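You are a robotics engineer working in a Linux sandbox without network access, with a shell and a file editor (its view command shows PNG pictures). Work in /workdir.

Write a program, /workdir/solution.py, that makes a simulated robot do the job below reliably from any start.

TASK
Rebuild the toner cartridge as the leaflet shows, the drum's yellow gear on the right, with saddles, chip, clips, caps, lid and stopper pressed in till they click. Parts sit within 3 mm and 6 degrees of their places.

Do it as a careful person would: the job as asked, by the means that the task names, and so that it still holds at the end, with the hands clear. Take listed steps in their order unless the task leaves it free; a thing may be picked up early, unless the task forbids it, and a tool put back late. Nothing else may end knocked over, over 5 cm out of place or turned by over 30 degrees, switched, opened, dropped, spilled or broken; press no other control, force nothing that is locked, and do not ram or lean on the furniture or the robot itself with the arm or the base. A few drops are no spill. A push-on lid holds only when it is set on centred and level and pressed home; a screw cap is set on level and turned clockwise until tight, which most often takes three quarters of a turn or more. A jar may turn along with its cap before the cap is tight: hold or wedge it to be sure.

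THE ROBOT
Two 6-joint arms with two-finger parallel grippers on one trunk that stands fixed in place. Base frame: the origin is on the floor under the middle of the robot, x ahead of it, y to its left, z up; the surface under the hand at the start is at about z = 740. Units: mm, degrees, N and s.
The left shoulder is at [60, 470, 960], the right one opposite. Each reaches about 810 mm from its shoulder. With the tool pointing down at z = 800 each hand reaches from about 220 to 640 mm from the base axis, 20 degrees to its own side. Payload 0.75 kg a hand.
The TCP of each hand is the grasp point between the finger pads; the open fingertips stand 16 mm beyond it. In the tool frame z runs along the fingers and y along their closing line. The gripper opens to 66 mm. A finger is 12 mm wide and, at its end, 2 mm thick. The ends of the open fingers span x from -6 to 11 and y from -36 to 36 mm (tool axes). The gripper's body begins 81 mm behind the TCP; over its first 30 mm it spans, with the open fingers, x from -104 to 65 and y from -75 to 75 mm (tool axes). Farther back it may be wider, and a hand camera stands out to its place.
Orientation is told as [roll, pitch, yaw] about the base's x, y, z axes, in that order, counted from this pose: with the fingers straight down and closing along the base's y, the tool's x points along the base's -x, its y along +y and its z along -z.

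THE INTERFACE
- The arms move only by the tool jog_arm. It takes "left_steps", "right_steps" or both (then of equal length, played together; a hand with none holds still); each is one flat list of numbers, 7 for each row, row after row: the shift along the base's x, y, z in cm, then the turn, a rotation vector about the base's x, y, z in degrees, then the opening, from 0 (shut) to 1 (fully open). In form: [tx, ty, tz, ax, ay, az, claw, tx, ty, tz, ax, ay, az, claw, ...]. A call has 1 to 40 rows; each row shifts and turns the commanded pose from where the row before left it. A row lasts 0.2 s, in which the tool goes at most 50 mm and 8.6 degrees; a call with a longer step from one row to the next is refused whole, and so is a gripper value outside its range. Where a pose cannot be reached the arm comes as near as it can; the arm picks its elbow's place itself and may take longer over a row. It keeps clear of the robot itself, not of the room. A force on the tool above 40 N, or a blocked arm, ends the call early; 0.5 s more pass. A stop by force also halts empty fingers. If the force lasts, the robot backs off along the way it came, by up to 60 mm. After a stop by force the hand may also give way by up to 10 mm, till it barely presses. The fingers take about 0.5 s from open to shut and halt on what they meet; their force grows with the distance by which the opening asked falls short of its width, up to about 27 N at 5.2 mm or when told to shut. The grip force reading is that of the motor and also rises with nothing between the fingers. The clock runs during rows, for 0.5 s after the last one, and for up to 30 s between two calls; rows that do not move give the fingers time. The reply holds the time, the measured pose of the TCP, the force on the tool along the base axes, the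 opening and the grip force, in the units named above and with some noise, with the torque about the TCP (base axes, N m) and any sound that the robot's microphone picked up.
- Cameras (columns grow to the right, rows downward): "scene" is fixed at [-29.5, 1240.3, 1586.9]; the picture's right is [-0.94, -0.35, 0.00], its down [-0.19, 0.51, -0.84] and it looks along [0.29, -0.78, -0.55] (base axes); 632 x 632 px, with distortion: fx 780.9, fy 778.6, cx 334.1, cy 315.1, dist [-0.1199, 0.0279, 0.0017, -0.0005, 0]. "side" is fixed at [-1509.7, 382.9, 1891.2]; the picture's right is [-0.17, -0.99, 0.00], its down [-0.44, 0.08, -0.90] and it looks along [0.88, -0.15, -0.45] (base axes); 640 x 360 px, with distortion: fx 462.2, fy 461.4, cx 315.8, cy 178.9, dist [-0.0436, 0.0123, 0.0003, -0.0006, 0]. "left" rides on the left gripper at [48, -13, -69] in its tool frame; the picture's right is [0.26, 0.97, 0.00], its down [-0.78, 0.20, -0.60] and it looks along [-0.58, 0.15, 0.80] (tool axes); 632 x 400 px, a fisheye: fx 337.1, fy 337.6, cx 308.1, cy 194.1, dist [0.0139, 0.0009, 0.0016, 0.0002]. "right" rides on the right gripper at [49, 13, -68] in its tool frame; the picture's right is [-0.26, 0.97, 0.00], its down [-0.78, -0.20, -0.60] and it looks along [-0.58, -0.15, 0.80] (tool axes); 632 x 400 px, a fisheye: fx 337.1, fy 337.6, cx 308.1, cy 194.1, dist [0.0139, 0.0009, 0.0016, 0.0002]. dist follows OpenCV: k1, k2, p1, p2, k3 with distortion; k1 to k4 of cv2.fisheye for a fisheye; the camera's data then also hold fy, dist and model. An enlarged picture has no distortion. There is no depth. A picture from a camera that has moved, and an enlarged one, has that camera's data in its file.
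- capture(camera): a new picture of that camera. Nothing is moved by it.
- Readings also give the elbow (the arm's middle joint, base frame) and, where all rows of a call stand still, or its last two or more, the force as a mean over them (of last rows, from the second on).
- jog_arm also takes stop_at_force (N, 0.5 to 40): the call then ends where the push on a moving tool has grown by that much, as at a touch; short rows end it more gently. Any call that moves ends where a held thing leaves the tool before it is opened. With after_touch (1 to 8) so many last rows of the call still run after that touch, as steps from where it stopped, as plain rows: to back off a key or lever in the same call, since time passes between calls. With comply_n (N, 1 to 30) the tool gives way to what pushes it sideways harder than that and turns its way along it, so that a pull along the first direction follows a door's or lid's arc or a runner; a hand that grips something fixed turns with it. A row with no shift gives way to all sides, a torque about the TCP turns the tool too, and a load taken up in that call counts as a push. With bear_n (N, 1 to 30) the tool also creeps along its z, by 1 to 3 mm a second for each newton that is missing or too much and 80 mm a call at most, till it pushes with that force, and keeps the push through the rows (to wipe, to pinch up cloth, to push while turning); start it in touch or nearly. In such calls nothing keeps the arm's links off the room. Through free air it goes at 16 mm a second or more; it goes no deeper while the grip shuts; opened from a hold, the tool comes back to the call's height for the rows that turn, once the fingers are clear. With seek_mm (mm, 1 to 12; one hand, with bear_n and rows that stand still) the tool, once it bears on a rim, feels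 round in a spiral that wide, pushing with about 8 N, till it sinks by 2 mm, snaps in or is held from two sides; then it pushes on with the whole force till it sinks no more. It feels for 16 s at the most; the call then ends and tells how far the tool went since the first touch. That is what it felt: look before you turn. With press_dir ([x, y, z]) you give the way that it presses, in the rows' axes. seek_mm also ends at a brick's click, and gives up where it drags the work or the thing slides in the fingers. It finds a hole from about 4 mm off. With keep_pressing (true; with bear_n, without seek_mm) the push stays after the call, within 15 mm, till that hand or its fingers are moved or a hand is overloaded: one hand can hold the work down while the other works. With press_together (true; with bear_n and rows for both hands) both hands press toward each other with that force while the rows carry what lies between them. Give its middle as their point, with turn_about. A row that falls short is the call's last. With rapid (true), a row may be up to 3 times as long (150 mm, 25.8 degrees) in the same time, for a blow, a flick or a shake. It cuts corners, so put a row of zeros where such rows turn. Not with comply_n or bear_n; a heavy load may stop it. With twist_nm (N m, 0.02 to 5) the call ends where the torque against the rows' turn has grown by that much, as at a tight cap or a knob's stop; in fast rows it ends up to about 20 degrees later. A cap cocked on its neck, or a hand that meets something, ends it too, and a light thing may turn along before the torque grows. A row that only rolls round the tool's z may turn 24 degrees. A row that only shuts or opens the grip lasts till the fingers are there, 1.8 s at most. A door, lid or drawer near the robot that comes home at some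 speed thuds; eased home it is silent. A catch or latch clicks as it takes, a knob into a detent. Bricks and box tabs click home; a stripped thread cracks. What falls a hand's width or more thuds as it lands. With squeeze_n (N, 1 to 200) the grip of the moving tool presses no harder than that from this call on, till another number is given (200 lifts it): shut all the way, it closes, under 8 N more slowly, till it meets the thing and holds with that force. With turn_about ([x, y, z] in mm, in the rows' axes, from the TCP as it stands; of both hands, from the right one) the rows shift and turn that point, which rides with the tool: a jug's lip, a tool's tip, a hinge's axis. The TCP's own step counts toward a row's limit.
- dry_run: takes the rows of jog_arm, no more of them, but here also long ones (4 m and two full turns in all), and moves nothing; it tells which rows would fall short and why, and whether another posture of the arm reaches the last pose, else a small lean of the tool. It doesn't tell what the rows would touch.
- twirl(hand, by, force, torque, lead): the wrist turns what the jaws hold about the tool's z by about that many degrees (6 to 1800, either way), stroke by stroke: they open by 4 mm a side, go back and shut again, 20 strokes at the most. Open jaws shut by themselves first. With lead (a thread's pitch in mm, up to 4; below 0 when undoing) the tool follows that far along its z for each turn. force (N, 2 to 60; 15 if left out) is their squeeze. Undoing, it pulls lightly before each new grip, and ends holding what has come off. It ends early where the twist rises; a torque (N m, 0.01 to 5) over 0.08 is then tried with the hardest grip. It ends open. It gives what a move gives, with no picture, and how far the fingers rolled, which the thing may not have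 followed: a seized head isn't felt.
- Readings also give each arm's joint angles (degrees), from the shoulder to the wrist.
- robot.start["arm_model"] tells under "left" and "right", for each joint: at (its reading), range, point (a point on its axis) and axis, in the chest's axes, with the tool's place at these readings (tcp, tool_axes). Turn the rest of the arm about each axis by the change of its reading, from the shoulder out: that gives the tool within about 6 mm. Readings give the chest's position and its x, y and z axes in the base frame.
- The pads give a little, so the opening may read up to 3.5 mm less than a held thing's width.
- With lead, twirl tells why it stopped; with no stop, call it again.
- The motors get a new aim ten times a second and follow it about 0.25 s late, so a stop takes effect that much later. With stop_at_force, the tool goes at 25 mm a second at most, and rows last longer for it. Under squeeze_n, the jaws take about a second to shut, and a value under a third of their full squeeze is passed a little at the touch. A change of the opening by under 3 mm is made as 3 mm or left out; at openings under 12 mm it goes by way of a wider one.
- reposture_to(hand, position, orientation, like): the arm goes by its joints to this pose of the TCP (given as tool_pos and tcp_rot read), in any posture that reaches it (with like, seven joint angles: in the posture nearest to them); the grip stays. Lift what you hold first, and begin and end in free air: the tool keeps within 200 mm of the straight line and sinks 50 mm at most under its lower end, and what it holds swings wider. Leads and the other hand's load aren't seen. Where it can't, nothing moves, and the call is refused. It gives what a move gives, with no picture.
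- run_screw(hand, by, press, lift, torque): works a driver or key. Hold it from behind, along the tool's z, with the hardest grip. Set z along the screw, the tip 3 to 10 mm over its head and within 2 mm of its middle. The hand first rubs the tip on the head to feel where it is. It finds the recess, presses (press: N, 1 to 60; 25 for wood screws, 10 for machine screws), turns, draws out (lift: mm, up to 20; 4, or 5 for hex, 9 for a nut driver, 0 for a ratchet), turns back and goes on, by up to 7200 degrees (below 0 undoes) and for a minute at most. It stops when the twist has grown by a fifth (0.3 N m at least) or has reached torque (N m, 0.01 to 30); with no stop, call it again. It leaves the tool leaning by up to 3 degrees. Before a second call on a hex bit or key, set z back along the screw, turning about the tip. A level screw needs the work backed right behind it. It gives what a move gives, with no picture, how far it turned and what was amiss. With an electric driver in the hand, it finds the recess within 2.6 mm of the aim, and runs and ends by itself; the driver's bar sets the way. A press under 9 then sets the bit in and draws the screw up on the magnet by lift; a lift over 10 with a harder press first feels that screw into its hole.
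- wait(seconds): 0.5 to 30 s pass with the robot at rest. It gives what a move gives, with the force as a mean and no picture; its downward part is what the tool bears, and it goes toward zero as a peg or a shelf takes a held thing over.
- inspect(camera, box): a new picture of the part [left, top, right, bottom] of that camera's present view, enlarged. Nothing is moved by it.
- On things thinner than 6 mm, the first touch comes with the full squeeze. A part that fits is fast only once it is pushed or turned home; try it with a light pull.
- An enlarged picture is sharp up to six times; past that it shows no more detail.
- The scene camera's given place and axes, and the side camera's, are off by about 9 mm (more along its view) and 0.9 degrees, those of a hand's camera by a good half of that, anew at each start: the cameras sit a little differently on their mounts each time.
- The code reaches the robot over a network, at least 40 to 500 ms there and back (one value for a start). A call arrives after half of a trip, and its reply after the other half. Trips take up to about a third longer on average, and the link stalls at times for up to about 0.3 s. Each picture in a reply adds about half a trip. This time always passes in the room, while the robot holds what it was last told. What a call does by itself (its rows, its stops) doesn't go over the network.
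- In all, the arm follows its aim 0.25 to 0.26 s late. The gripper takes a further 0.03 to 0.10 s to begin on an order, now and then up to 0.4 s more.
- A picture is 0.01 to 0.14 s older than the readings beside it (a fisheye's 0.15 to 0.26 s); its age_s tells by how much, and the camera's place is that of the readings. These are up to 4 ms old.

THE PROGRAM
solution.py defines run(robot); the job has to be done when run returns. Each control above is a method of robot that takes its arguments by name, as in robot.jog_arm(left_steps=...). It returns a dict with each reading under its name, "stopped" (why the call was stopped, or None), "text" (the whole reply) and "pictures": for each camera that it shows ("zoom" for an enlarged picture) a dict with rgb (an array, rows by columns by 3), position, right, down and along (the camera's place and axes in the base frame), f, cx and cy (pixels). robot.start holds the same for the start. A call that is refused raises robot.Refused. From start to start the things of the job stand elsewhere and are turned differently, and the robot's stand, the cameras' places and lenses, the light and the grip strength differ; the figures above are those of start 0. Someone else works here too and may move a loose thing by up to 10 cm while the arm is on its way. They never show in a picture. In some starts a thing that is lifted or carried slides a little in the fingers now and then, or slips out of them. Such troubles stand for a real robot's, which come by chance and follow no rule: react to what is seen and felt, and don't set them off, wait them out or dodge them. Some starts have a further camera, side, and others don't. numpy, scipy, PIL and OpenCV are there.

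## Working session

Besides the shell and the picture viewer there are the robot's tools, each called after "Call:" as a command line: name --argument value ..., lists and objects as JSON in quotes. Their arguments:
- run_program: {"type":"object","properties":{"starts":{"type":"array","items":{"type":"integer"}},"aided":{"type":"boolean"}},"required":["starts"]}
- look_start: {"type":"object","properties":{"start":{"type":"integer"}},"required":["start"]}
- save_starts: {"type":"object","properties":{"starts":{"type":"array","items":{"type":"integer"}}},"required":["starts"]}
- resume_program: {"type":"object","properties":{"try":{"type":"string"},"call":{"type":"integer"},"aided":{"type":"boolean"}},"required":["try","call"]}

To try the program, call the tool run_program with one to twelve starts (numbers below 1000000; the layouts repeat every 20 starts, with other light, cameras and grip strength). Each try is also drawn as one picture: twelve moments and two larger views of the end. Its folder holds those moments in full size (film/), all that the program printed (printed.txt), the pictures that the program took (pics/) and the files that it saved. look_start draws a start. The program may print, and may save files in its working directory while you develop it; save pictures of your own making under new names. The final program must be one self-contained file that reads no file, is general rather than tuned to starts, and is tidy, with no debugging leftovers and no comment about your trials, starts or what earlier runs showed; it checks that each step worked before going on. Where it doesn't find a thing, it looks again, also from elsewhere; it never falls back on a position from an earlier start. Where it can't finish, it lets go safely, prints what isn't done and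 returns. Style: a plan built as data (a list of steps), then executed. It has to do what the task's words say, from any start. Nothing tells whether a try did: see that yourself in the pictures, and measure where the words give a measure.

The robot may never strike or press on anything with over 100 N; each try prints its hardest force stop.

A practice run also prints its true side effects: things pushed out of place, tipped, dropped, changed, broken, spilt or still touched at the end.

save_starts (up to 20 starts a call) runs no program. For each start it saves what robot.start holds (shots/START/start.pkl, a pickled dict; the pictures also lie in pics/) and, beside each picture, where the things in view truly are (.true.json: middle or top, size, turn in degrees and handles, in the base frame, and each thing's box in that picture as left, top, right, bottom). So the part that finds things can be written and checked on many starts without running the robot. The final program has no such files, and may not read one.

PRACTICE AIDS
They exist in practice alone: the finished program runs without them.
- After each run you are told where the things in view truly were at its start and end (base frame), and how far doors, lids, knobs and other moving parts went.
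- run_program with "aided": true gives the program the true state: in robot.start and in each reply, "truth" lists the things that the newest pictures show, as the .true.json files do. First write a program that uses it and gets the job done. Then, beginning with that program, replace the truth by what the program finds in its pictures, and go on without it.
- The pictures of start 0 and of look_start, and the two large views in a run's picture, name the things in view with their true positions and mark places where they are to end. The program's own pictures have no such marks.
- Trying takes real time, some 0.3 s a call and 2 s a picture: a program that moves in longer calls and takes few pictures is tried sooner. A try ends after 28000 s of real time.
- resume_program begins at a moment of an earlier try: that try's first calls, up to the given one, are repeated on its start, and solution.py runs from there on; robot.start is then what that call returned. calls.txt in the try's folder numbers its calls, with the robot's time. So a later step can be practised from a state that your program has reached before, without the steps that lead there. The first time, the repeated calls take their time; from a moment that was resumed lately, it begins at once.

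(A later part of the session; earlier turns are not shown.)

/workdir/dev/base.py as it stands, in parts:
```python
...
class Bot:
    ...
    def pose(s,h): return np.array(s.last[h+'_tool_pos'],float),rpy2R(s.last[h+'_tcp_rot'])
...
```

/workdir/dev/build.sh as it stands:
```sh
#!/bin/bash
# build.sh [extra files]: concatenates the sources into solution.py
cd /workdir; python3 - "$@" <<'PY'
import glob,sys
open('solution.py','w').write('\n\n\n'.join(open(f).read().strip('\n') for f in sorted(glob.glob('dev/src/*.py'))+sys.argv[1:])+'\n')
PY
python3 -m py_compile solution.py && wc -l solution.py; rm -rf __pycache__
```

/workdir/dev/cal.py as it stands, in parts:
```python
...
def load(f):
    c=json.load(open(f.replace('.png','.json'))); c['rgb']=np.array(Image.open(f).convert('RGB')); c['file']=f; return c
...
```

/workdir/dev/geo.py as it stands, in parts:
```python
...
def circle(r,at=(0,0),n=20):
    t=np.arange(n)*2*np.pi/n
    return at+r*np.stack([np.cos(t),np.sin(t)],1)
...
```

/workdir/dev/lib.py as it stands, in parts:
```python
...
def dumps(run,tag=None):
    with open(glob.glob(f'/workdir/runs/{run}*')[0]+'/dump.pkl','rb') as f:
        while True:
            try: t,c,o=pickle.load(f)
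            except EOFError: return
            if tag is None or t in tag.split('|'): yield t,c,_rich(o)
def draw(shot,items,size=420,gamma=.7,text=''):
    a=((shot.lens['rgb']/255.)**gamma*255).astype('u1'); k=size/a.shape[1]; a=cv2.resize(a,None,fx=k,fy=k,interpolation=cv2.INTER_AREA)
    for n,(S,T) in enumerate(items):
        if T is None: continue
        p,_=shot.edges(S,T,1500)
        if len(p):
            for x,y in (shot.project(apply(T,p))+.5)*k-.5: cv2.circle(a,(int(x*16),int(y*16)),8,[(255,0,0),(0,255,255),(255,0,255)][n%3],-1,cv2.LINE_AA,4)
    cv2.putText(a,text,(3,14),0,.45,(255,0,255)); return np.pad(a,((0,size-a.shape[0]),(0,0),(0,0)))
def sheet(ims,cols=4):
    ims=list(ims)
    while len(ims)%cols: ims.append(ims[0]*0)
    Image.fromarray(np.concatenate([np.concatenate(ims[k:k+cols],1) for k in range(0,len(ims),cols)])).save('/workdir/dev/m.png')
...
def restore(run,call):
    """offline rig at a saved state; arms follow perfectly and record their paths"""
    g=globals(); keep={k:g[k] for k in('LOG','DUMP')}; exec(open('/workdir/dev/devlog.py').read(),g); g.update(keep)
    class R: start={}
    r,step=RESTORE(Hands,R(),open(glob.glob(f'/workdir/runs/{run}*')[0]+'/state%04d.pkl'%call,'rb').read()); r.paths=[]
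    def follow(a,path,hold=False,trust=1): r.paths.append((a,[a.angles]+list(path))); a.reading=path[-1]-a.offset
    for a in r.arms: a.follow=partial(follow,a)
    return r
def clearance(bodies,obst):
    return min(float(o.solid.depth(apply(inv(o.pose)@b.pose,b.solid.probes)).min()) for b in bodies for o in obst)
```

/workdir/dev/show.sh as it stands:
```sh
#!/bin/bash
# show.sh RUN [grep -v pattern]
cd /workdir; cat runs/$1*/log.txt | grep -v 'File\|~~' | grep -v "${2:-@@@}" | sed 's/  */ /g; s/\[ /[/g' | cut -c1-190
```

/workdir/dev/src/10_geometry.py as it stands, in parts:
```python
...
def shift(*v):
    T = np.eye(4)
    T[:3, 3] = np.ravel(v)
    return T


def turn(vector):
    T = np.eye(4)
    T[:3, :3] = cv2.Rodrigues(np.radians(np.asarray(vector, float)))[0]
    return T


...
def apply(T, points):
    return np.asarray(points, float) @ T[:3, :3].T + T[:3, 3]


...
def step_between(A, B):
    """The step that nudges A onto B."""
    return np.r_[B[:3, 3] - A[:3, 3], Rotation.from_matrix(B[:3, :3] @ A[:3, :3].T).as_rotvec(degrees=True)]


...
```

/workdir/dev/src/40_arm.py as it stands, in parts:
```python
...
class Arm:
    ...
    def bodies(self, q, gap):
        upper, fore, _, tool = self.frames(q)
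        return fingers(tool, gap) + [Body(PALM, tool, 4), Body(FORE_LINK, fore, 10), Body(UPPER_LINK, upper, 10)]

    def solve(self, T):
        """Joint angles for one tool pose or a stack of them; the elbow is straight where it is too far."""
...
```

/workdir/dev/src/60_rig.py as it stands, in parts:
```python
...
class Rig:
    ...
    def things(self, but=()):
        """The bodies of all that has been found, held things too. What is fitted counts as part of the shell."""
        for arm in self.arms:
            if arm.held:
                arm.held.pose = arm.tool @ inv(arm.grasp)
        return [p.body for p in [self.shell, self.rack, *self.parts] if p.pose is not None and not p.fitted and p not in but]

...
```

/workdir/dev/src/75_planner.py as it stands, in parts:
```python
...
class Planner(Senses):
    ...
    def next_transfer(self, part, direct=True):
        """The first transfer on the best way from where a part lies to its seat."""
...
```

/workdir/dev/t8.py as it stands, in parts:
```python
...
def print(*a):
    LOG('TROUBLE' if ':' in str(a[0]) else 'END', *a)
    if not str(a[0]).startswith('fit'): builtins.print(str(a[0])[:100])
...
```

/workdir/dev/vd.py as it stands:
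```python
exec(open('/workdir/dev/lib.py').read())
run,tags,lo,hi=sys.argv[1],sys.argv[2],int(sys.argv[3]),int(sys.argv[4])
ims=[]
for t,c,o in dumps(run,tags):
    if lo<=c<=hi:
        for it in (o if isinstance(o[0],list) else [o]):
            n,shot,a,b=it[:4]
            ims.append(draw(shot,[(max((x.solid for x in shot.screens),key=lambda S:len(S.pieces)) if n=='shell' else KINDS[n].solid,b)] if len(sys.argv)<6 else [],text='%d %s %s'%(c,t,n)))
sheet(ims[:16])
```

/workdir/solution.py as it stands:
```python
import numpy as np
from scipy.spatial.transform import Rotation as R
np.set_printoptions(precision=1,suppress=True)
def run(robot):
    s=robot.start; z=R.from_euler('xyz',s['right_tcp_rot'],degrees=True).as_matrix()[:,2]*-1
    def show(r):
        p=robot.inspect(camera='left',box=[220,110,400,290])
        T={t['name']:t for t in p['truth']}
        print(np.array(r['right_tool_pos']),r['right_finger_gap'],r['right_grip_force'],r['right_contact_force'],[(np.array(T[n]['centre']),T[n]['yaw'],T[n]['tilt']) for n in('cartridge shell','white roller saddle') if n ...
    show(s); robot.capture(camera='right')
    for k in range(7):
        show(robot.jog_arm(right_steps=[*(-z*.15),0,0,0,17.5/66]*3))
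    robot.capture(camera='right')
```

View /workdir/dev/m.png

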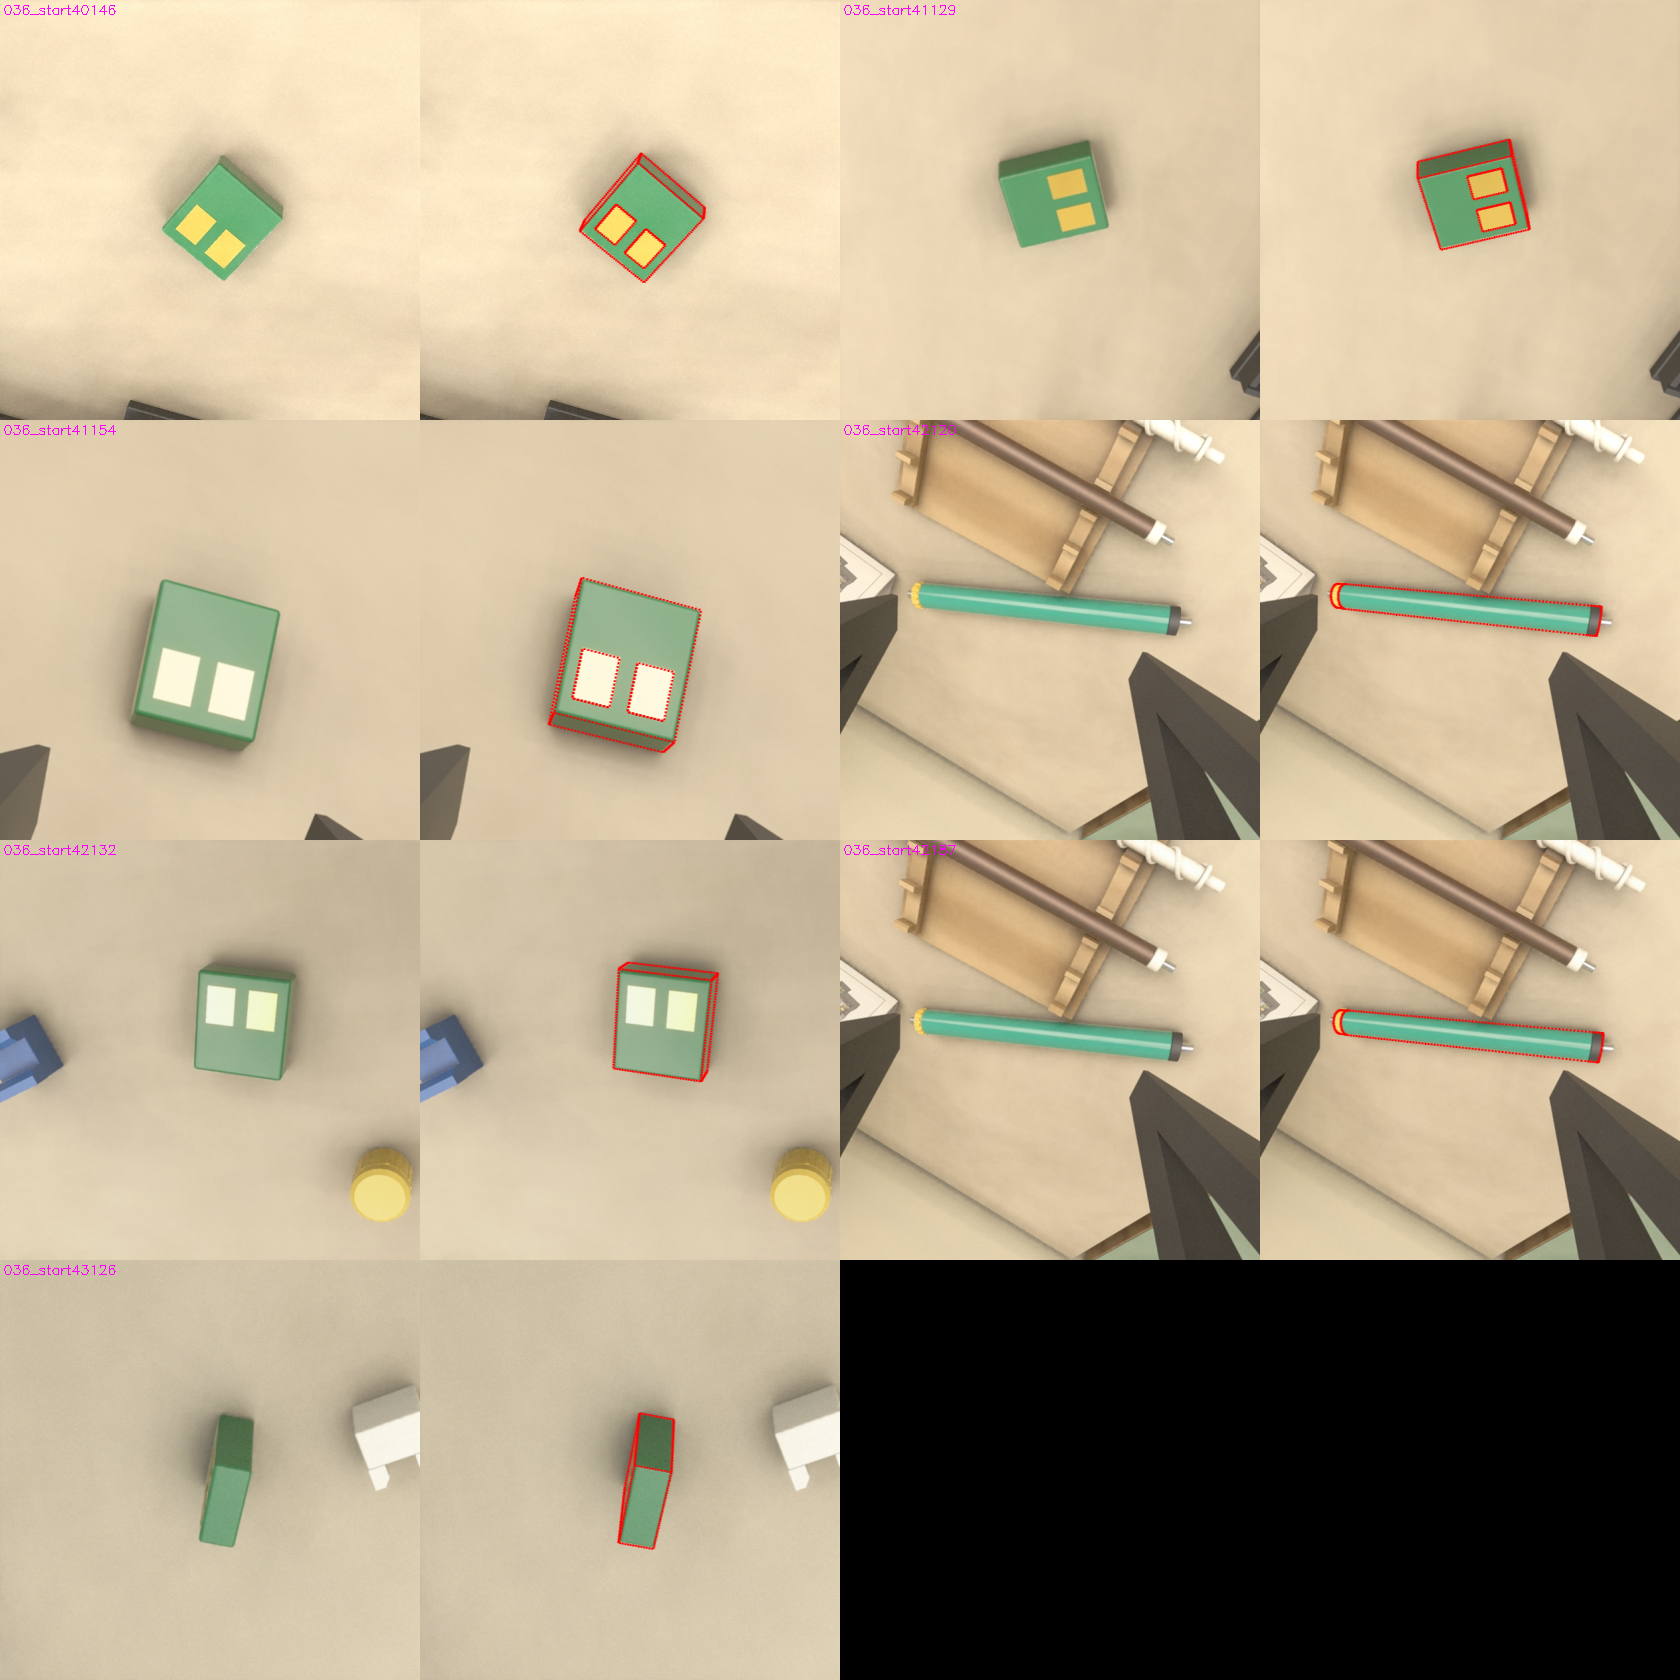

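```bash
cd /workdir; export OMP_NUM_THREADS=1 OPENBLAS_NUM_THREADS=1; dev/show.sh 036_start41 'fits\|approach\|  shell \|press ' | awk -F'[][]' '$2>=805 && $2<=1100' | cut -c1-170; python3 dev/vd.py 036_start41 'recognise|hand' 1060 1100
```

```text
[808] down (0, 0) [-0.17 0.45 3.01 -0.17 0.45 3.01]
[813] SAID ['heard: snap']
[814] pressed True [0.28 0.05 0.03 0.28 0.05 0.03]
[817] STATE 12
[817] STEP 12 fit the cap
[819] find shell 0.67 [0.18 -0.1 0.45 0.37 0.61 -0.4 ]
[819] workplace [417.03 -17.79 740. ] [417.03 -17.79 740. ]
[819] plan cap 5.8 L(227,39,up0)15°w52=0.3 L(299,114,up0)15°w52=0.5 L(299,114,up0)38°w52=1.1 L(405,109,up2)52°w52=2.4
[824] recognise cap 0.76 0.52 [217.25 45.39 746.08] [1. -0. -0.] 131 [0.76 0.76]
[824] take cap left 64 [-1.18 1.27 0.19 -0.02 -0.01 -0.13]
[829] close in 9.6 [3.28 -1.67 8.95]
[830] TROUBLE fit the cap: the fingers met something beside the cap
[833] STEP 12 fit the cap
[836] find shell 0.59 [0.46 0.33 0.62 0.03 0.34 -0.2 ]
[846] candidate cap 0.83 [220. 42.5 750.45]
[849] recognise cap 0.77 0.94 [218.73 44.77 745.94] [1. -0. 0.] -25 [0.77 0.72 0.5 0.34 0.33 0.33]
[849] workplace [417.49 -17.46 740. ] [417.49 -17.46 740. ]
[849] plan cap 6.03 L(227,40,up0)23°w52=0.4 L(299,114,up0)23°w52=0.6 L(299,114,up0)38°w52=1.1 L(406,109,up2)52°w52=2.4
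[851] recognise cap 0.84 0.95 [218.92 44.98 745.93] [1. 0. 0.] -29 [0.84 0.84]
[851] take cap left 64 [0.2 0.22 -0.01 0.02 0.03 0.08]
[853] close in -0.09 [-0.05 -0.29 -0.13]
[854] gripped 51.5 52 [-0.35 -0.3 -0.34 0.12 -0.02 -0.08]
[856] in hand cap 0.87 [0.27 0.2 -0.63 -0.02 1.15 0.06] 51.5
[859] in hand cap 0.89 [0.22 -0.02 -0.3 0.03 -0.4 0.04] 51.5
[862] close in 1.39 [-0.5 0.67 1.39]
[865] workplace [417.49 -17.46 740. ] [417.49 -17.46 740. ]
[865] plan cap 5.07 L(298,114,up0)0°w52=0.1 L(299,114,up0)0°w52=0.1 L(299,114,up0)38°w52=1.1 L(406,109,up2)52°w52=2.4
[867] recognise cap 0.82 0.97 [295.02 105.95 745.82] [1. -0. 0.] 85 [0.82 0.82]
[867] take cap left 64 [0.04 0.27 -0.18 -0.02 0. -0.14]
[870] close in -0.36 [-0.49 0.58 -0.36]
[871] gripped 51.4 52 [-0.28 0.61 -0.33 0.15 0.27 -0.12]
[873] in hand cap 0.79 [-0.36 0.29 -0.24 0.05 -0.29 -0.18] 51.4
[875] in hand cap 0.78 [0.03 0.02 -0.02 -0.09 -0.02 -0.06] 51.4
[878] close in 1.23 [0.09 -0.89 1.23]
[881] workplace [417.49 -17.46 740. ] [417.49 -17.46 740. ]
[881] plan cap 3.36 L(299,113,up0)38°w52=1.0 L(406,109,up2)52°w52=2.4
[883] recognise cap 0.92 0.5 [295.24 103.25 746.58] [1. 0. 0.] 64 [0.92 0.92]
[883] take cap left 64 [-0.36 -0.86 0.58 -0. 0. -0.27]
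[888] close in 1.16 [-1.56 -1.34 0.05]
[889] gripped 51.2 52 [-2.38 -0.76 -0.26 0.33 -0.04 -0.13]
[891] in hand cap 0.84 [-1.52 0.56 1.93 0.27 -0.53 0.29] 51.2
[895] in hand cap 0.64 [0.48 -0.34 -0.84 0.14 0.34 0.02] 51.2
[895] joint 0.62 0.65 [0.19 -0.34 0.09 -0.14 -0.1 -0. ]
[898] observer True
[900] in hand cap 0.64 [0.45 -0.25 -0.86 -0.78 -0.3 -0.36] 51.2
[900] joint 0.63 0.65 [-0.39 0.22 0.32 -0.02 -0.04 0.08]
[904] down (0, 0) [-0.28 -0.19 2.42 -0.28 -0.19 2.42]
[906] SAID ['heard: snap']
[907] pressed True [0.1 0.31 0.18 0.1 0.31 0.18]
[910] STATE 13
[910] STEP 13 fit the cap
[912] find shell 0.68 [-0.03 0.29 0.43 0.21 0.06 -0.08]
[912] workplace [417.57 -17.38 740. ] [417.57 -17.38 740. ]
[912] plan cap 0.1 R(339,-195,up2)0°w52=0.1 R(411,-145,up2)0°w52=0.1
[916] recognise cap 0.43 0.84 [340.06 -195.47 750.29] [-0. -0. 1.] 112 [0.43 0.42]
[916] TROUBLE fit the cap: the cap is not where it was
[919] STEP 13 fit the cap
[922] find shell 0.56 [0.49 -1.25 0.55 0.3 0.64 0.08]
[937] candidate cap 0.85 [340. -197.5 750.45]
[939] recognise cap 0.66 0.77 [341.01 -196.81 750.29] [0. 0. 1.] 112 [0.66 0.66 0.65 0.63 0.53 0.49]
[939] workplace [418.06 -18.63 740. ] [418.06 -18.63 740. ]
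[939] plan cap 0.9 R(341,-196,up2)0°w12=0.5 R(412,-146,up2)0°w12=0.5
[941] recognise cap 0.54 0.97 [341.2 -196.78 750.1 ] [0. 0. 1.] 112 [0.54 0.53]
[941] take cap right 24 [0.21 -0. -0.19 0. 0.02 -0.79]
[945] close in 0.11 [-0.09 0.92 0.11]
[946] gripped 11.1 12 [-0.28 0.7 -0.09 0.08 0.04 0.06]
[948] in hand cap 0.59 [0.36 0.46 -1.26 0.93 -0.51 0.3 ] 11.1
[950] in hand cap 0.64 [0.14 0.2 -0.5 1.6 0.58 0.17] 11.1
[950] joint 0.68 0.66 [-0.16 0.54 -0.93 0.09 0.03 0.07]
[953] observer True
[955] in hand cap 0.74 [-0.56 -0.31 2.1 0.7 0.27 0.31] 11.1
[955] joint 0.58 0.73 [0.36 0. -0.04 0.03 -0.05 -0.13]
[962] down (0, 0) [-0.72 0.05 3.22 -0.72 0.05 3.22]
[964] SAID ['heard: snap']
[965] pressed True [-0.51 -0.56 0.92 -0.51 -0.56 0.92]
[968] STATE 14
[968] STEP 14 fit the clip
[970] find shell 0.66 [0.11 0.03 0.71 0.05 0.27 -0.1 ]
[970] workplace [417.8 -17.56 740. ] [417.8 -17.56 740. ]
[970] plan clip 8.06 R(236,-79,up2)38°w13=0.9 R(350,-190,up0)52°w13=2.3 R(350,-190,up0)52°w13=2.2 R(367,93,up2)38°w13=1.1
[974] recognise clip 0.89 0.37 [236.69 -76.98 746.48] [-0. 0. -1.] -1 [0.89 0.87]
[974] take clip right 25 [0.1 2.18 -0.02 0.01 0.01 -0.64]
[979] close in 1.21 [0.06 -1.2 0.84]
[980] gripped 11.8 13 [0.93 1.05 0.78 0.17 -0.05 -0.24]
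[982] in hand clip 0.81 [0.96 0.28 0.48 0.19 2.02 0.15] 11.8
[986] in hand clip 0.95 [0.27 -0.41 -0.18 0.07 -2.58 0.11] 11.8
[989] close in 1.24 [-0.74 -0.14 1.24]
[992] workplace [417.8 -17.56 740. ] [417.8 -17.56 740. ]
[992] plan clip 3.12 R(350,-190,up0)52°w13=2.0 R(367,93,up2)38°w13=1.1
[996] recognise clip 0.62 0.4 [357.46 -197.97 746.98] [0.71 0.71 0. ] 45 [0.62 0.61]
[996] take clip right 25 [2.65 -2.88 -0.02 -0. -0. -0.4 ]
[999] close in 0.41 [0.32 0.63 0.96]
[1000] gripped 11.1 13 [-0.19 0.67 0.47 -0.32 0.16 -0.06]
[1002] in hand clip 0.67 [-1.8 0.28 1.54 0.17 -2.6 0.2 ] 11.1
[1007] in hand clip 0.69 [0.52 -0.1 -0.37 -0.24 2.77 -0.16] 11.1
[1007] joint 0.61 0.71 [0.52 1.03 0.56 0.07 -0.06 0.23]
[1009] observer True
[1011] in hand clip 0.54 [-0.09 -0.09 0.24 0.05 0.61 0.1 ] 11.1
[1011] joint 0.61 0.55 [0.02 -0.34 0.44 0.05 -0.05 0.09]
[1017] down (0, 0) [-2.34 0.77 13.24 -2.34 0.77 13.24]
[1025] pressed False [-1.7 1.55 12.75 -1.7 1.55 12.75]
[1028] in hand clip 0.62 [0.52 0.06 1.55 -0.69 9.28 -0.07] 11.1
[1028] joint 0.63 0.66 [-0.1 1.03 0.38 0.01 -0.01 -0.44]
[1031] down (0, 0) [-2.02 1.28 11.3 -2.02 1.28 11.3 ]
[1039] pressed False [0.61 0.52 10.18 0.61 0.52 10.18]
[1042] in hand clip 0.48 [0.44 -0.07 0.26 -0.37 -0.56 -0.09] 11.2
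[1042] joint 0.61 0.49 [0.64 -0.22 -0.32 -0.02 0.01 0.24]
[1044] down (1, 0) [-1.1 1.07 10.75 -1.1 1.07 10.75]
[1052] pressed False [3.68 0.3 8.32 3.68 0.3 8.32]
[1055] in hand clip 0.45 [1.4 -0.08 -0.59 0.53 -2.14 0.31] 11.1
[1055] joint 0.57 0.4 [0.05 -0.39 -0.24 -0.05 -0.02 0.03]
[1058] down (-1, 0) [-1.53 0.41 10.74 -1.53 0.41 10.74]
[1066] pressed False [6.66 -0.83 4.2 6.66 -0.83 4.2 ]
[1072] higher [1.71 0.64 5.95 0.11 -0.45 0.39] 0.0
[1080] pressed False [13.4 1.47 -8.02 13.4 1.47 -8.02]
[1083] in hand clip 0.19 [-1.25 0.3 1.87 -0.06 -0.57 -0.03] 0.0
[1083] joint 0.6 0.17 [-1.32 1.03 0.3 0.03 0.08 -0.39]
[1083] TROUBLE fit the clip: the clip cannot be made out in the hand
[1088] STEP 14 fit the clip
[1090] find shell 0.67 [-0.59 -0.29 0.34 0.51 0.27 0.09]
```

View /workdir/dev/m.png

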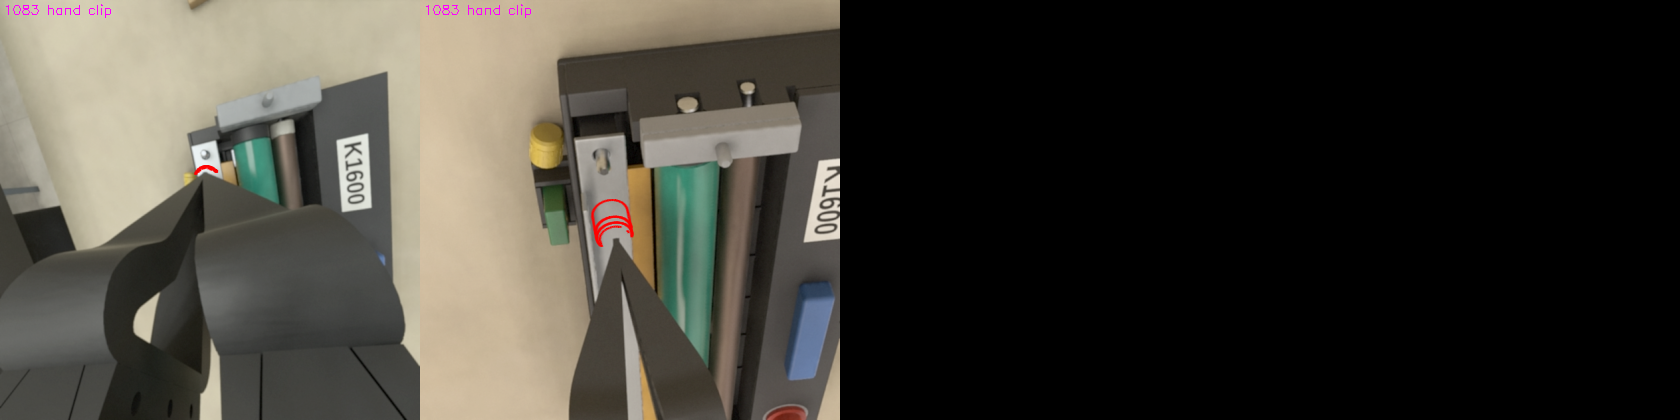

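```bash
cd /workdir; export OMP_NUM_THREADS=1 OPENBLAS_NUM_THREADS=1; cat > /tmp/c.py <<'E'
exec(open('/workdir/dev/lib.py').read())
ims=[]
for t,c,o in dumps('036_start41','recognise'):
    if c in(824,849,916,974,996) or o[0]=='clip' and c<200:
        ims.append(draw(o[1],[],text=str(c)));ims.append(draw(o[1],[(KINDS[o[0]].solid,o[3])]))
sheet(ims[:16])
E
python3 /tmp/c.py
```

```text
(no output)
```

View /workdir/dev/m.png

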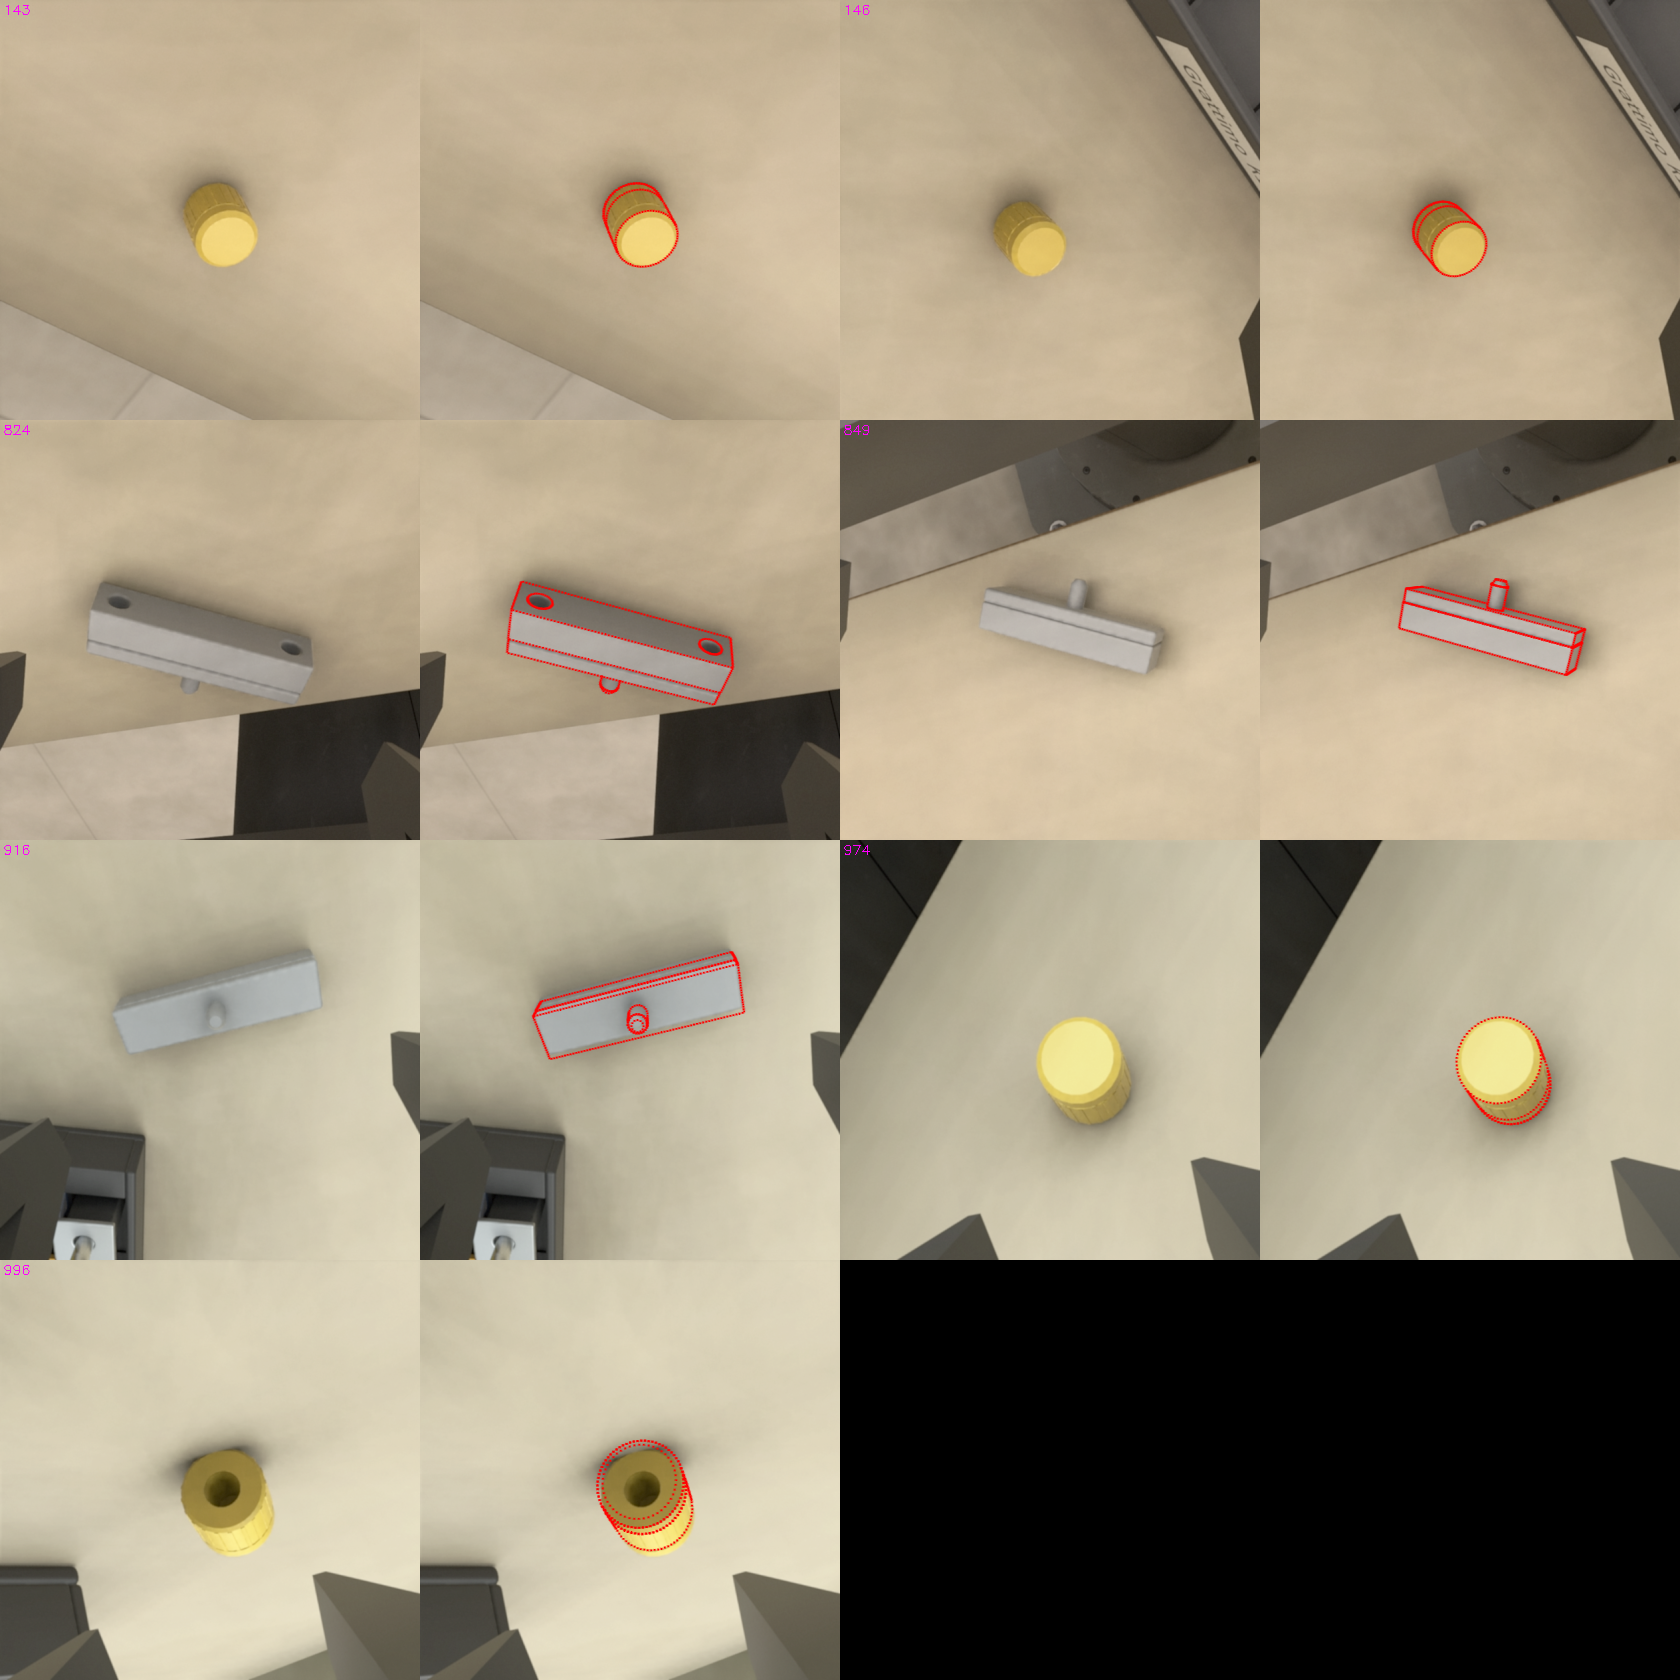

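```bash
cd /workdir; export OMP_NUM_THREADS=1 OPENBLAS_NUM_THREADS=1; sed -n 820,834p runs/036_start41/calls.txt | cut -c1-200; dev/show.sh 036_start41 | awk -F'[][]' '$2>=819 && $2<=830'; cat > /tmp/c.py <<'E'
exec(open('/workdir/dev/lib.py').read())
r=restore('036_start41',817); p=r.parts[10]; t=r.next_transfer(p); a=t.arm; T=p.pose@t.grasp; print(T, a.solve(T))
for b in a.bodies(a.solve(T),64): 
    P=apply(b.pose,b.solid.probes); print(P.min(0),P.max(0), clearance([b],FURNITURE), clearance([b],r.things([p])))
print(a.offset, r.edge, [(q.name,q.middle) for q in r.parts if not q.fitted])
E
python3 /tmp/c.py; python3 -c "
from PIL import Image
a=Image.open('/workdir/shots/1/pics/000_scene.png').resize((1100,1100)); a.save('/workdir/dev/m.png')"
```

```text
820 2742.3 s jog_arm
821 2745.8 s jog_arm
822 2754.5 s jog_arm
823 2758.8 s jog_arm
824 2758.9 s inspect
825 2762.4 s jog_arm
826 2765.0 s jog_arm
827 2767.8 s jog_arm
828 2770.7 s jog_arm
829 2773.7 s jog_arm
830 2774.7 s jog_arm
831 2775.9 s jog_arm
832 2779.9 s jog_arm
833 2781.1 s jog_arm
834 2789.9 s jog_arm
[819] find shell 0.67 [0.18 -0.1 0.45 0.37 0.61 -0.4 ]
[819] workplace [417.03 -17.79 740. ] [417.03 -17.79 740. ]
[819] plan cap 5.8 L(227,39,up0)15°w52=0.3 L(299,114,up0)15°w52=0.5 L(299,114,up0)38°w52=1.1 L(405,109,up2)52°w52=2.4
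[824] recognise cap 0.76 0.52 [217.25 45.39 746.08] [1. -0. -0.] 131 [0.76 0.76]
[824] take cap left 64 [-1.18 1.27 0.19 -0.02 -0.01 -0.13]
[828] approach 4 0.43
[829] close in 9.6 [3.28 -1.67 8.95]
[830] TROUBLE fit the cap: the fingers met something beside the cap
plan cap 5.79 L(227,39,up0)15°w52=0.3 L(299,114,up0)15°w52=0.5 L(299,114,up0)38°w52=1.1 L(405,110,up2)52°w52=2.4
[[  0.85  -0.47  -0.23 221.67]
 [ -0.46  -0.88   0.12  42.38]
 [ -0.26  -0.    -0.97 760.19]
 [  0.     0.     0.     1.  ]] [  65.37   45.03   81.      9.84   66.33 -147.69]
[186.04 -22.7  742.71] [241.61  16.93 830.53] 2.71112060546875 30.18079376220703
[228.47  53.14 742.72] [282.15  95.44 830.53] 2.71600341796875 56.48619079589844
[145.89 -45.77 810.98] [310.51 107.54 960.62] 11.975784301757812 44.99517059326172
[116.85 -34.68 911.22] [ 316.54  291.22 1171.5 ] 71.2237548828125 129.2330780029297
[ 29.51 170.63 955.81] [ 229.58  466.04 1186.44] 115.8056640625 211.58978271484375
[-1.35 -0.14  0.17  2.02  0.43 -3.35] 207.5 [('cap', array([218.43,  44.12, 745.89])), ('cap', array([ 339.45, -195.12,  750.45])), ('clip', array([236.51, -79.25, 746.5 ])), ('clip', array([ 492.25, -271.01,  747.  ])), ('cover', array([ 598.92, -384.79,  743.99]))]
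```

View /workdir/dev/m.png

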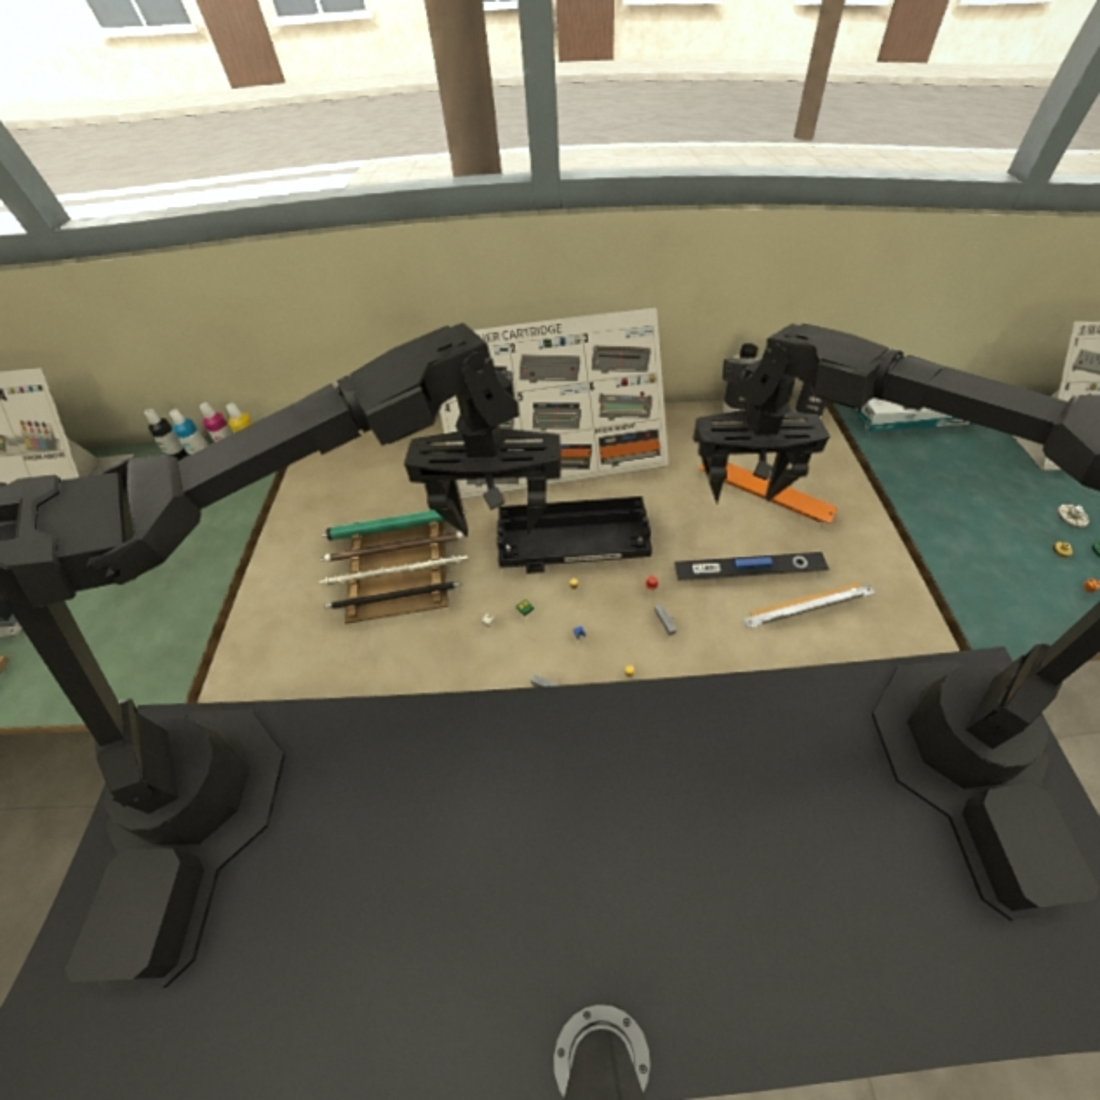

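```bash
cd /workdir; export OMP_NUM_THREADS=1 OPENBLAS_NUM_THREADS=1; cat > dev/t11.py <<'E'
def run(robot):
    a = Arm(robot, 'left')
    R = np.array([[0.85,-0.47,-0.23],[-0.46,-0.88,0.12],[-0.26,0,-0.97]]); T = np.eye(4); T[:3,:3] = Rotation.from_matrix(R).as_matrix()
    def dry(P):
        rows = []; at = a.tool
        for p in P:
            s = step_between(at, p); rows += [*(s[:3] / 10), *s[3:], 1.0]; at = p
        return robot.dry_run(left_steps=[float(v) for v in rows])['text']
    with open('log.txt', 'w') as f:
        for name, R0 in (('a', T), ('b', turn(Z * 180) @ DOWN), ('c', DOWN), ('d', turn(Z * 90) @ DOWN)):
            for x in (180, 200, 220, 240, 260):
                print(name, x, dry([shift(x, 150, z) @ R0 for z in range(860, 740, -5)])[:420], file=f)
E
dev/build.sh dev/t11.py
```

```text
1778 solution.py
```

Call:
run_program --starts '[1]'

```text
start 1: the program ran to its end; ended at 6 s after 20 calls; force stops 0; side effects: none; picture: runs/038_start1/film.png
truly, at the start (base frame, mm): cartridge shell middle [498.0, -10.0, 763.0], turned -89.0 degrees; charge roller middle [386.0, 292.0, 762.0], turned -82.0 degrees; toner auger middle [438.0, 299.0, 763.0], turned -82.0 degrees; developer roller middle [490.0, 306.0, 763.0], turned -82.0 degrees; imaging drum middle [541.0, 313.0, 768.0], turned -82.0 degrees; drum wiper middle [330.0, -389.0, 746.0], turned -79.0 degrees; drum cover middle [593.0, -388.0, 745.0], turned -127.0 degrees; white roller saddle middle [337.0, 136.0, 746.0], turned 143.0 degrees; wiper clip middle [398.0, -5.0, 746.0], turned -85.0 degrees; bearing cap middle [215.0, 45.0, 746.0], turned 151.0 degrees; blue roller saddle middle [305.0, -8.0, 746.0], turned 21.0 degrees; wiper clip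 middle [233.0, -78.0, 746.0], turned 23.0 degrees; bearing cap middle [319.0, -149.0, 746.0], turned -71.0 degrees; counter chip middle [359.0, 77.0, 744.0], turned 129.0 degrees; hopper lid middle [410.0, -310.0, 750.0], turned -90.0 degrees; hopper stopper middle [387.0, -133.0, 750.0], turned 106.0 degrees
truly, at the end (base frame, mm): cartridge shell middle [498.0, -10.0, 763.0], turned -89.0 degrees; charge roller middle [386.0, 292.0, 762.0], turned -82.0 degrees; toner auger middle [438.0, 299.0, 763.0], turned -82.0 degrees; developer roller middle [490.0, 306.0, 763.0], turned -82.0 degrees; imaging drum middle [541.0, 313.0, 768.0], turned -82.0 degrees; drum wiper middle [330.0, -389.0, 746.0], turned -79.0 degrees; drum cover middle [593.0, -388.0, 745.0], turned -127.0 degrees; white roller saddle middle [337.0, 136.0, 746.0], turned 143.0 degrees; wiper clip middle [398.0, -5.0, 746.0], turned -85.0 degrees; bearing cap middle [215.0, 45.0, 746.0], turned 151.0 degrees; blue roller saddle middle [305.0, -8.0, 746.0], turned 21.0 degrees; wiper clip middle [233.0, -78.0, 746.0], turned 23.0 degrees; bearing cap middle [319.0, -149.0, 746.0], turned -71.0 degrees; counter chip middle [359.0, 77.0, 744.0], turned 129.0 degrees; hopper lid middle [410.0, -310.0, 750.0], turned -90.0 degrees; hopper stopper middle [387.0, -133.0, 750.0], turned 106.0 degrees
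```

```bash
cd /workdir; cut -c1-420 runs/038_start1/log.txt | head -60
```

```text
a 180 left hand would fall short: row 1, 2, 3, 4, 5, 6, 7, 8, 9, 10, 11, 12, 13, 14, 15, 16, 17, 18, 19, 20, 21, 22, 23, 24 (row 1: joint 6 at its end (1 is at the shoulder); short by 58.0 mm and 40.0 degrees; no clear posture reaches the last pose from here)
a 200 left hand would fall short: row 1, 2, 3, 4, 5, 6, 7, 8, 9, 10, 11, 12, 13, 14, 15, 16, 17, 18, 19, 20, 21, 22, 23, 24 (row 1: joint 6 at its end (1 is at the shoulder); short by 53.0 mm and 38.0 degrees; no clear posture reaches the last pose from here; it does with the tool turned by [-25.0, 14.0, 8.0] degrees about the base axes)
a 220 left hand would fall short: row 1, 2, 3, 4, 5, 6, 7, 8, 9, 10, 11, 12, 13, 14, 15, 16, 17, 18, 19, 20, 21, 22, 23, 24 (row 1: joint 6 at its end (1 is at the shoulder); short by 49.0 mm and 36.0 degrees; another posture of the arm reaches the last pose)
a 240 left hand would fall short: row 1, 2, 3, 4, 5, 6, 7, 8, 9, 10, 11, 12, 13, 14, 15, 16, 17, 18, 19, 20, 21, 22, 23, 24 (row 1: joint 6 at its end (1 is at the shoulder); short by 46.0 mm and 34.0 degrees; another posture of the arm reaches the last pose)
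a 260 left hand would fall short: row 1, 2, 3, 4, 5, 6, 7, 8, 9, 10, 11, 12, 13, 14, 15, 16, 17, 18, 19, 20, 21, 22, 23, 24 (row 1: joint 6 at its end (1 is at the shoulder); short by 43.0 mm and 32.0 degrees; another posture of the arm reaches the last pose)
b 180 left hand would fall short: row 6, 7, 8, 9, 10, 11, 12, 13, 14, 15, 16, 17, 18, 19, 20, 21, 22, 23, 24 (row 6: the arm would meet the robot's body; short by 7.0 mm and 0.0 degrees; no clear posture reaches the last pose from here)
b 200 left hand would fall short: row 17, 18, 19, 20, 21, 22, 23, 24 (row 17: the arm would meet the robot's body; short by 5.0 mm and 0.0 degrees; no clear posture reaches the last pose from here; it does with the tool turned by [-11.0, 11.0, 0.0] degrees about the base axes)
b 220 every row is in reach
b 240 every row is in reach
b 260 every row is in reach
c 180 left hand would fall short: row 5, 6, 7, 8, 9, 10, 11, 12, 13, 14, 15, 16, 17, 18, 19, 20, 21, 22, 23, 24 (row 5: the arm would meet the robot's body; short by 5.0 mm and 0.0 degrees; no clear posture reaches the last pose from here)
c 200 left hand would fall short: row 17, 18, 19, 20, 21, 22, 23, 24 (row 17: the arm would meet the robot's body; short by 7.0 mm and 0.0 degrees; no clear posture reaches the last pose from here; it does with the tool turned by [-21.0, 21.0, -1.0] degrees about the base axes)
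c 220 left hand would fall short: row 23, 24 (row 23: the arm would meet the robot's body; short by 7.0 mm and 0.0 degrees; no clear posture reaches the last pose from here; it does with the tool turned by [0.0, 15.0, 0.0] degrees about the base axes)
c 240 every row is in reach
c 260 every row is in reach
d 180 left hand would fall short: row 5, 6, 7, 8, 9, 10, 11, 12, 13, 14, 15, 16, 17, 18, 19, 20, 21, 22, 23, 24 (row 5: the arm would meet the robot's body; short by 4.0 mm and 0.0 degrees; no clear posture reaches the last pose from here)
d 200 left hand would fall short: row 5, 6, 7, 8, 9, 10, 11, 12, 13, 14, 15, 16, 17, 18, 19, 20, 21, 22, 23, 24 (row 5: the arm would meet the robot's body; short by 4.0 mm and 0.0 degrees; no clear posture reaches the last pose from here)
d 220 left hand would fall short: row 9, 10, 11, 12, 13, 14, 15, 16, 17, 18, 19, 20, 21, 22, 23, 24 (row 9: the arm would meet the robot's body; short by 5.0 mm and 0.0 degrees; no clear posture reaches the last pose from here; it does with the tool turned by [0.0, 30.0, 0.0] degrees about the base axes)
d 240 left hand would fall short: row 23, 24 (row 23: the arm would meet the robot's body; short by 6.0 mm and 0.0 degrees; no clear posture reaches the last pose from here; it does with the tool turned by [-11.0, 11.0, 0.0] degrees about the base axes)
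d 260 every row is in reach
```

```bash
cd /workdir; export OMP_NUM_THREADS=1 OPENBLAS_NUM_THREADS=1; cat > /tmp/c.py <<'E'
exec(open('/workdir/dev/lib.py').read())
ims=[]
for s in (0,1,2,3,4,5,6,7):
    j=json.load(open(f'/workdir/shots/{s}/pics/000_scene.json')); im=np.array(Image.open(f'/workdir/shots/{s}/pics/000_scene.png').convert('RGB'))
    if s==0: print(j)
    R=np.array([j['right'],j['down'],j['along']]); K=np.array([[j['f'],0,j['cx']],[0,j.get('fy',j['f']),j['cy']],[0,0,1]])
    im=(255*(im/255.)**.6).astype('u1').copy()
    for (x,z),col in (((175,840),(255,0,0)),((150,880),(0,255,0))):
        P=np.array([(x,y,z) for y in range(-600,601,20)],float); L=(P-j['position'])@R.T; L=L[L[:,2]>100]
        uv=cv2.projectPoints(L,np.zeros(3),np.zeros(3),K,np.array(j.get('dist',[0]*5),float))[0][:,0]
        for u,v in uv:
            if abs(u)<2000 and abs(v)<2000: cv2.circle(im,(int(u),int(v)),1,col,-1)
    ims.append(cv2.resize(im,(632,632)))
sheet(ims[:6],3)
E
python3 /tmp/c.py
```

```text
{'position': [-29.5, 1240.3, 1586.9], 'right': [-0.9366, -0.3505, 0.0], 'down': [-0.1924, 0.5142, -0.8358], 'along': [0.2929, -0.7828, -0.5491], 'f': 780.9, 'cx': 334.1, 'cy': 315.1, 'fy': 778.6, 'dist': [-0.1199, 0.0279, 0.0017, -0.0005, 0], 'model': 'radial', 'age_s': 0.028}
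```

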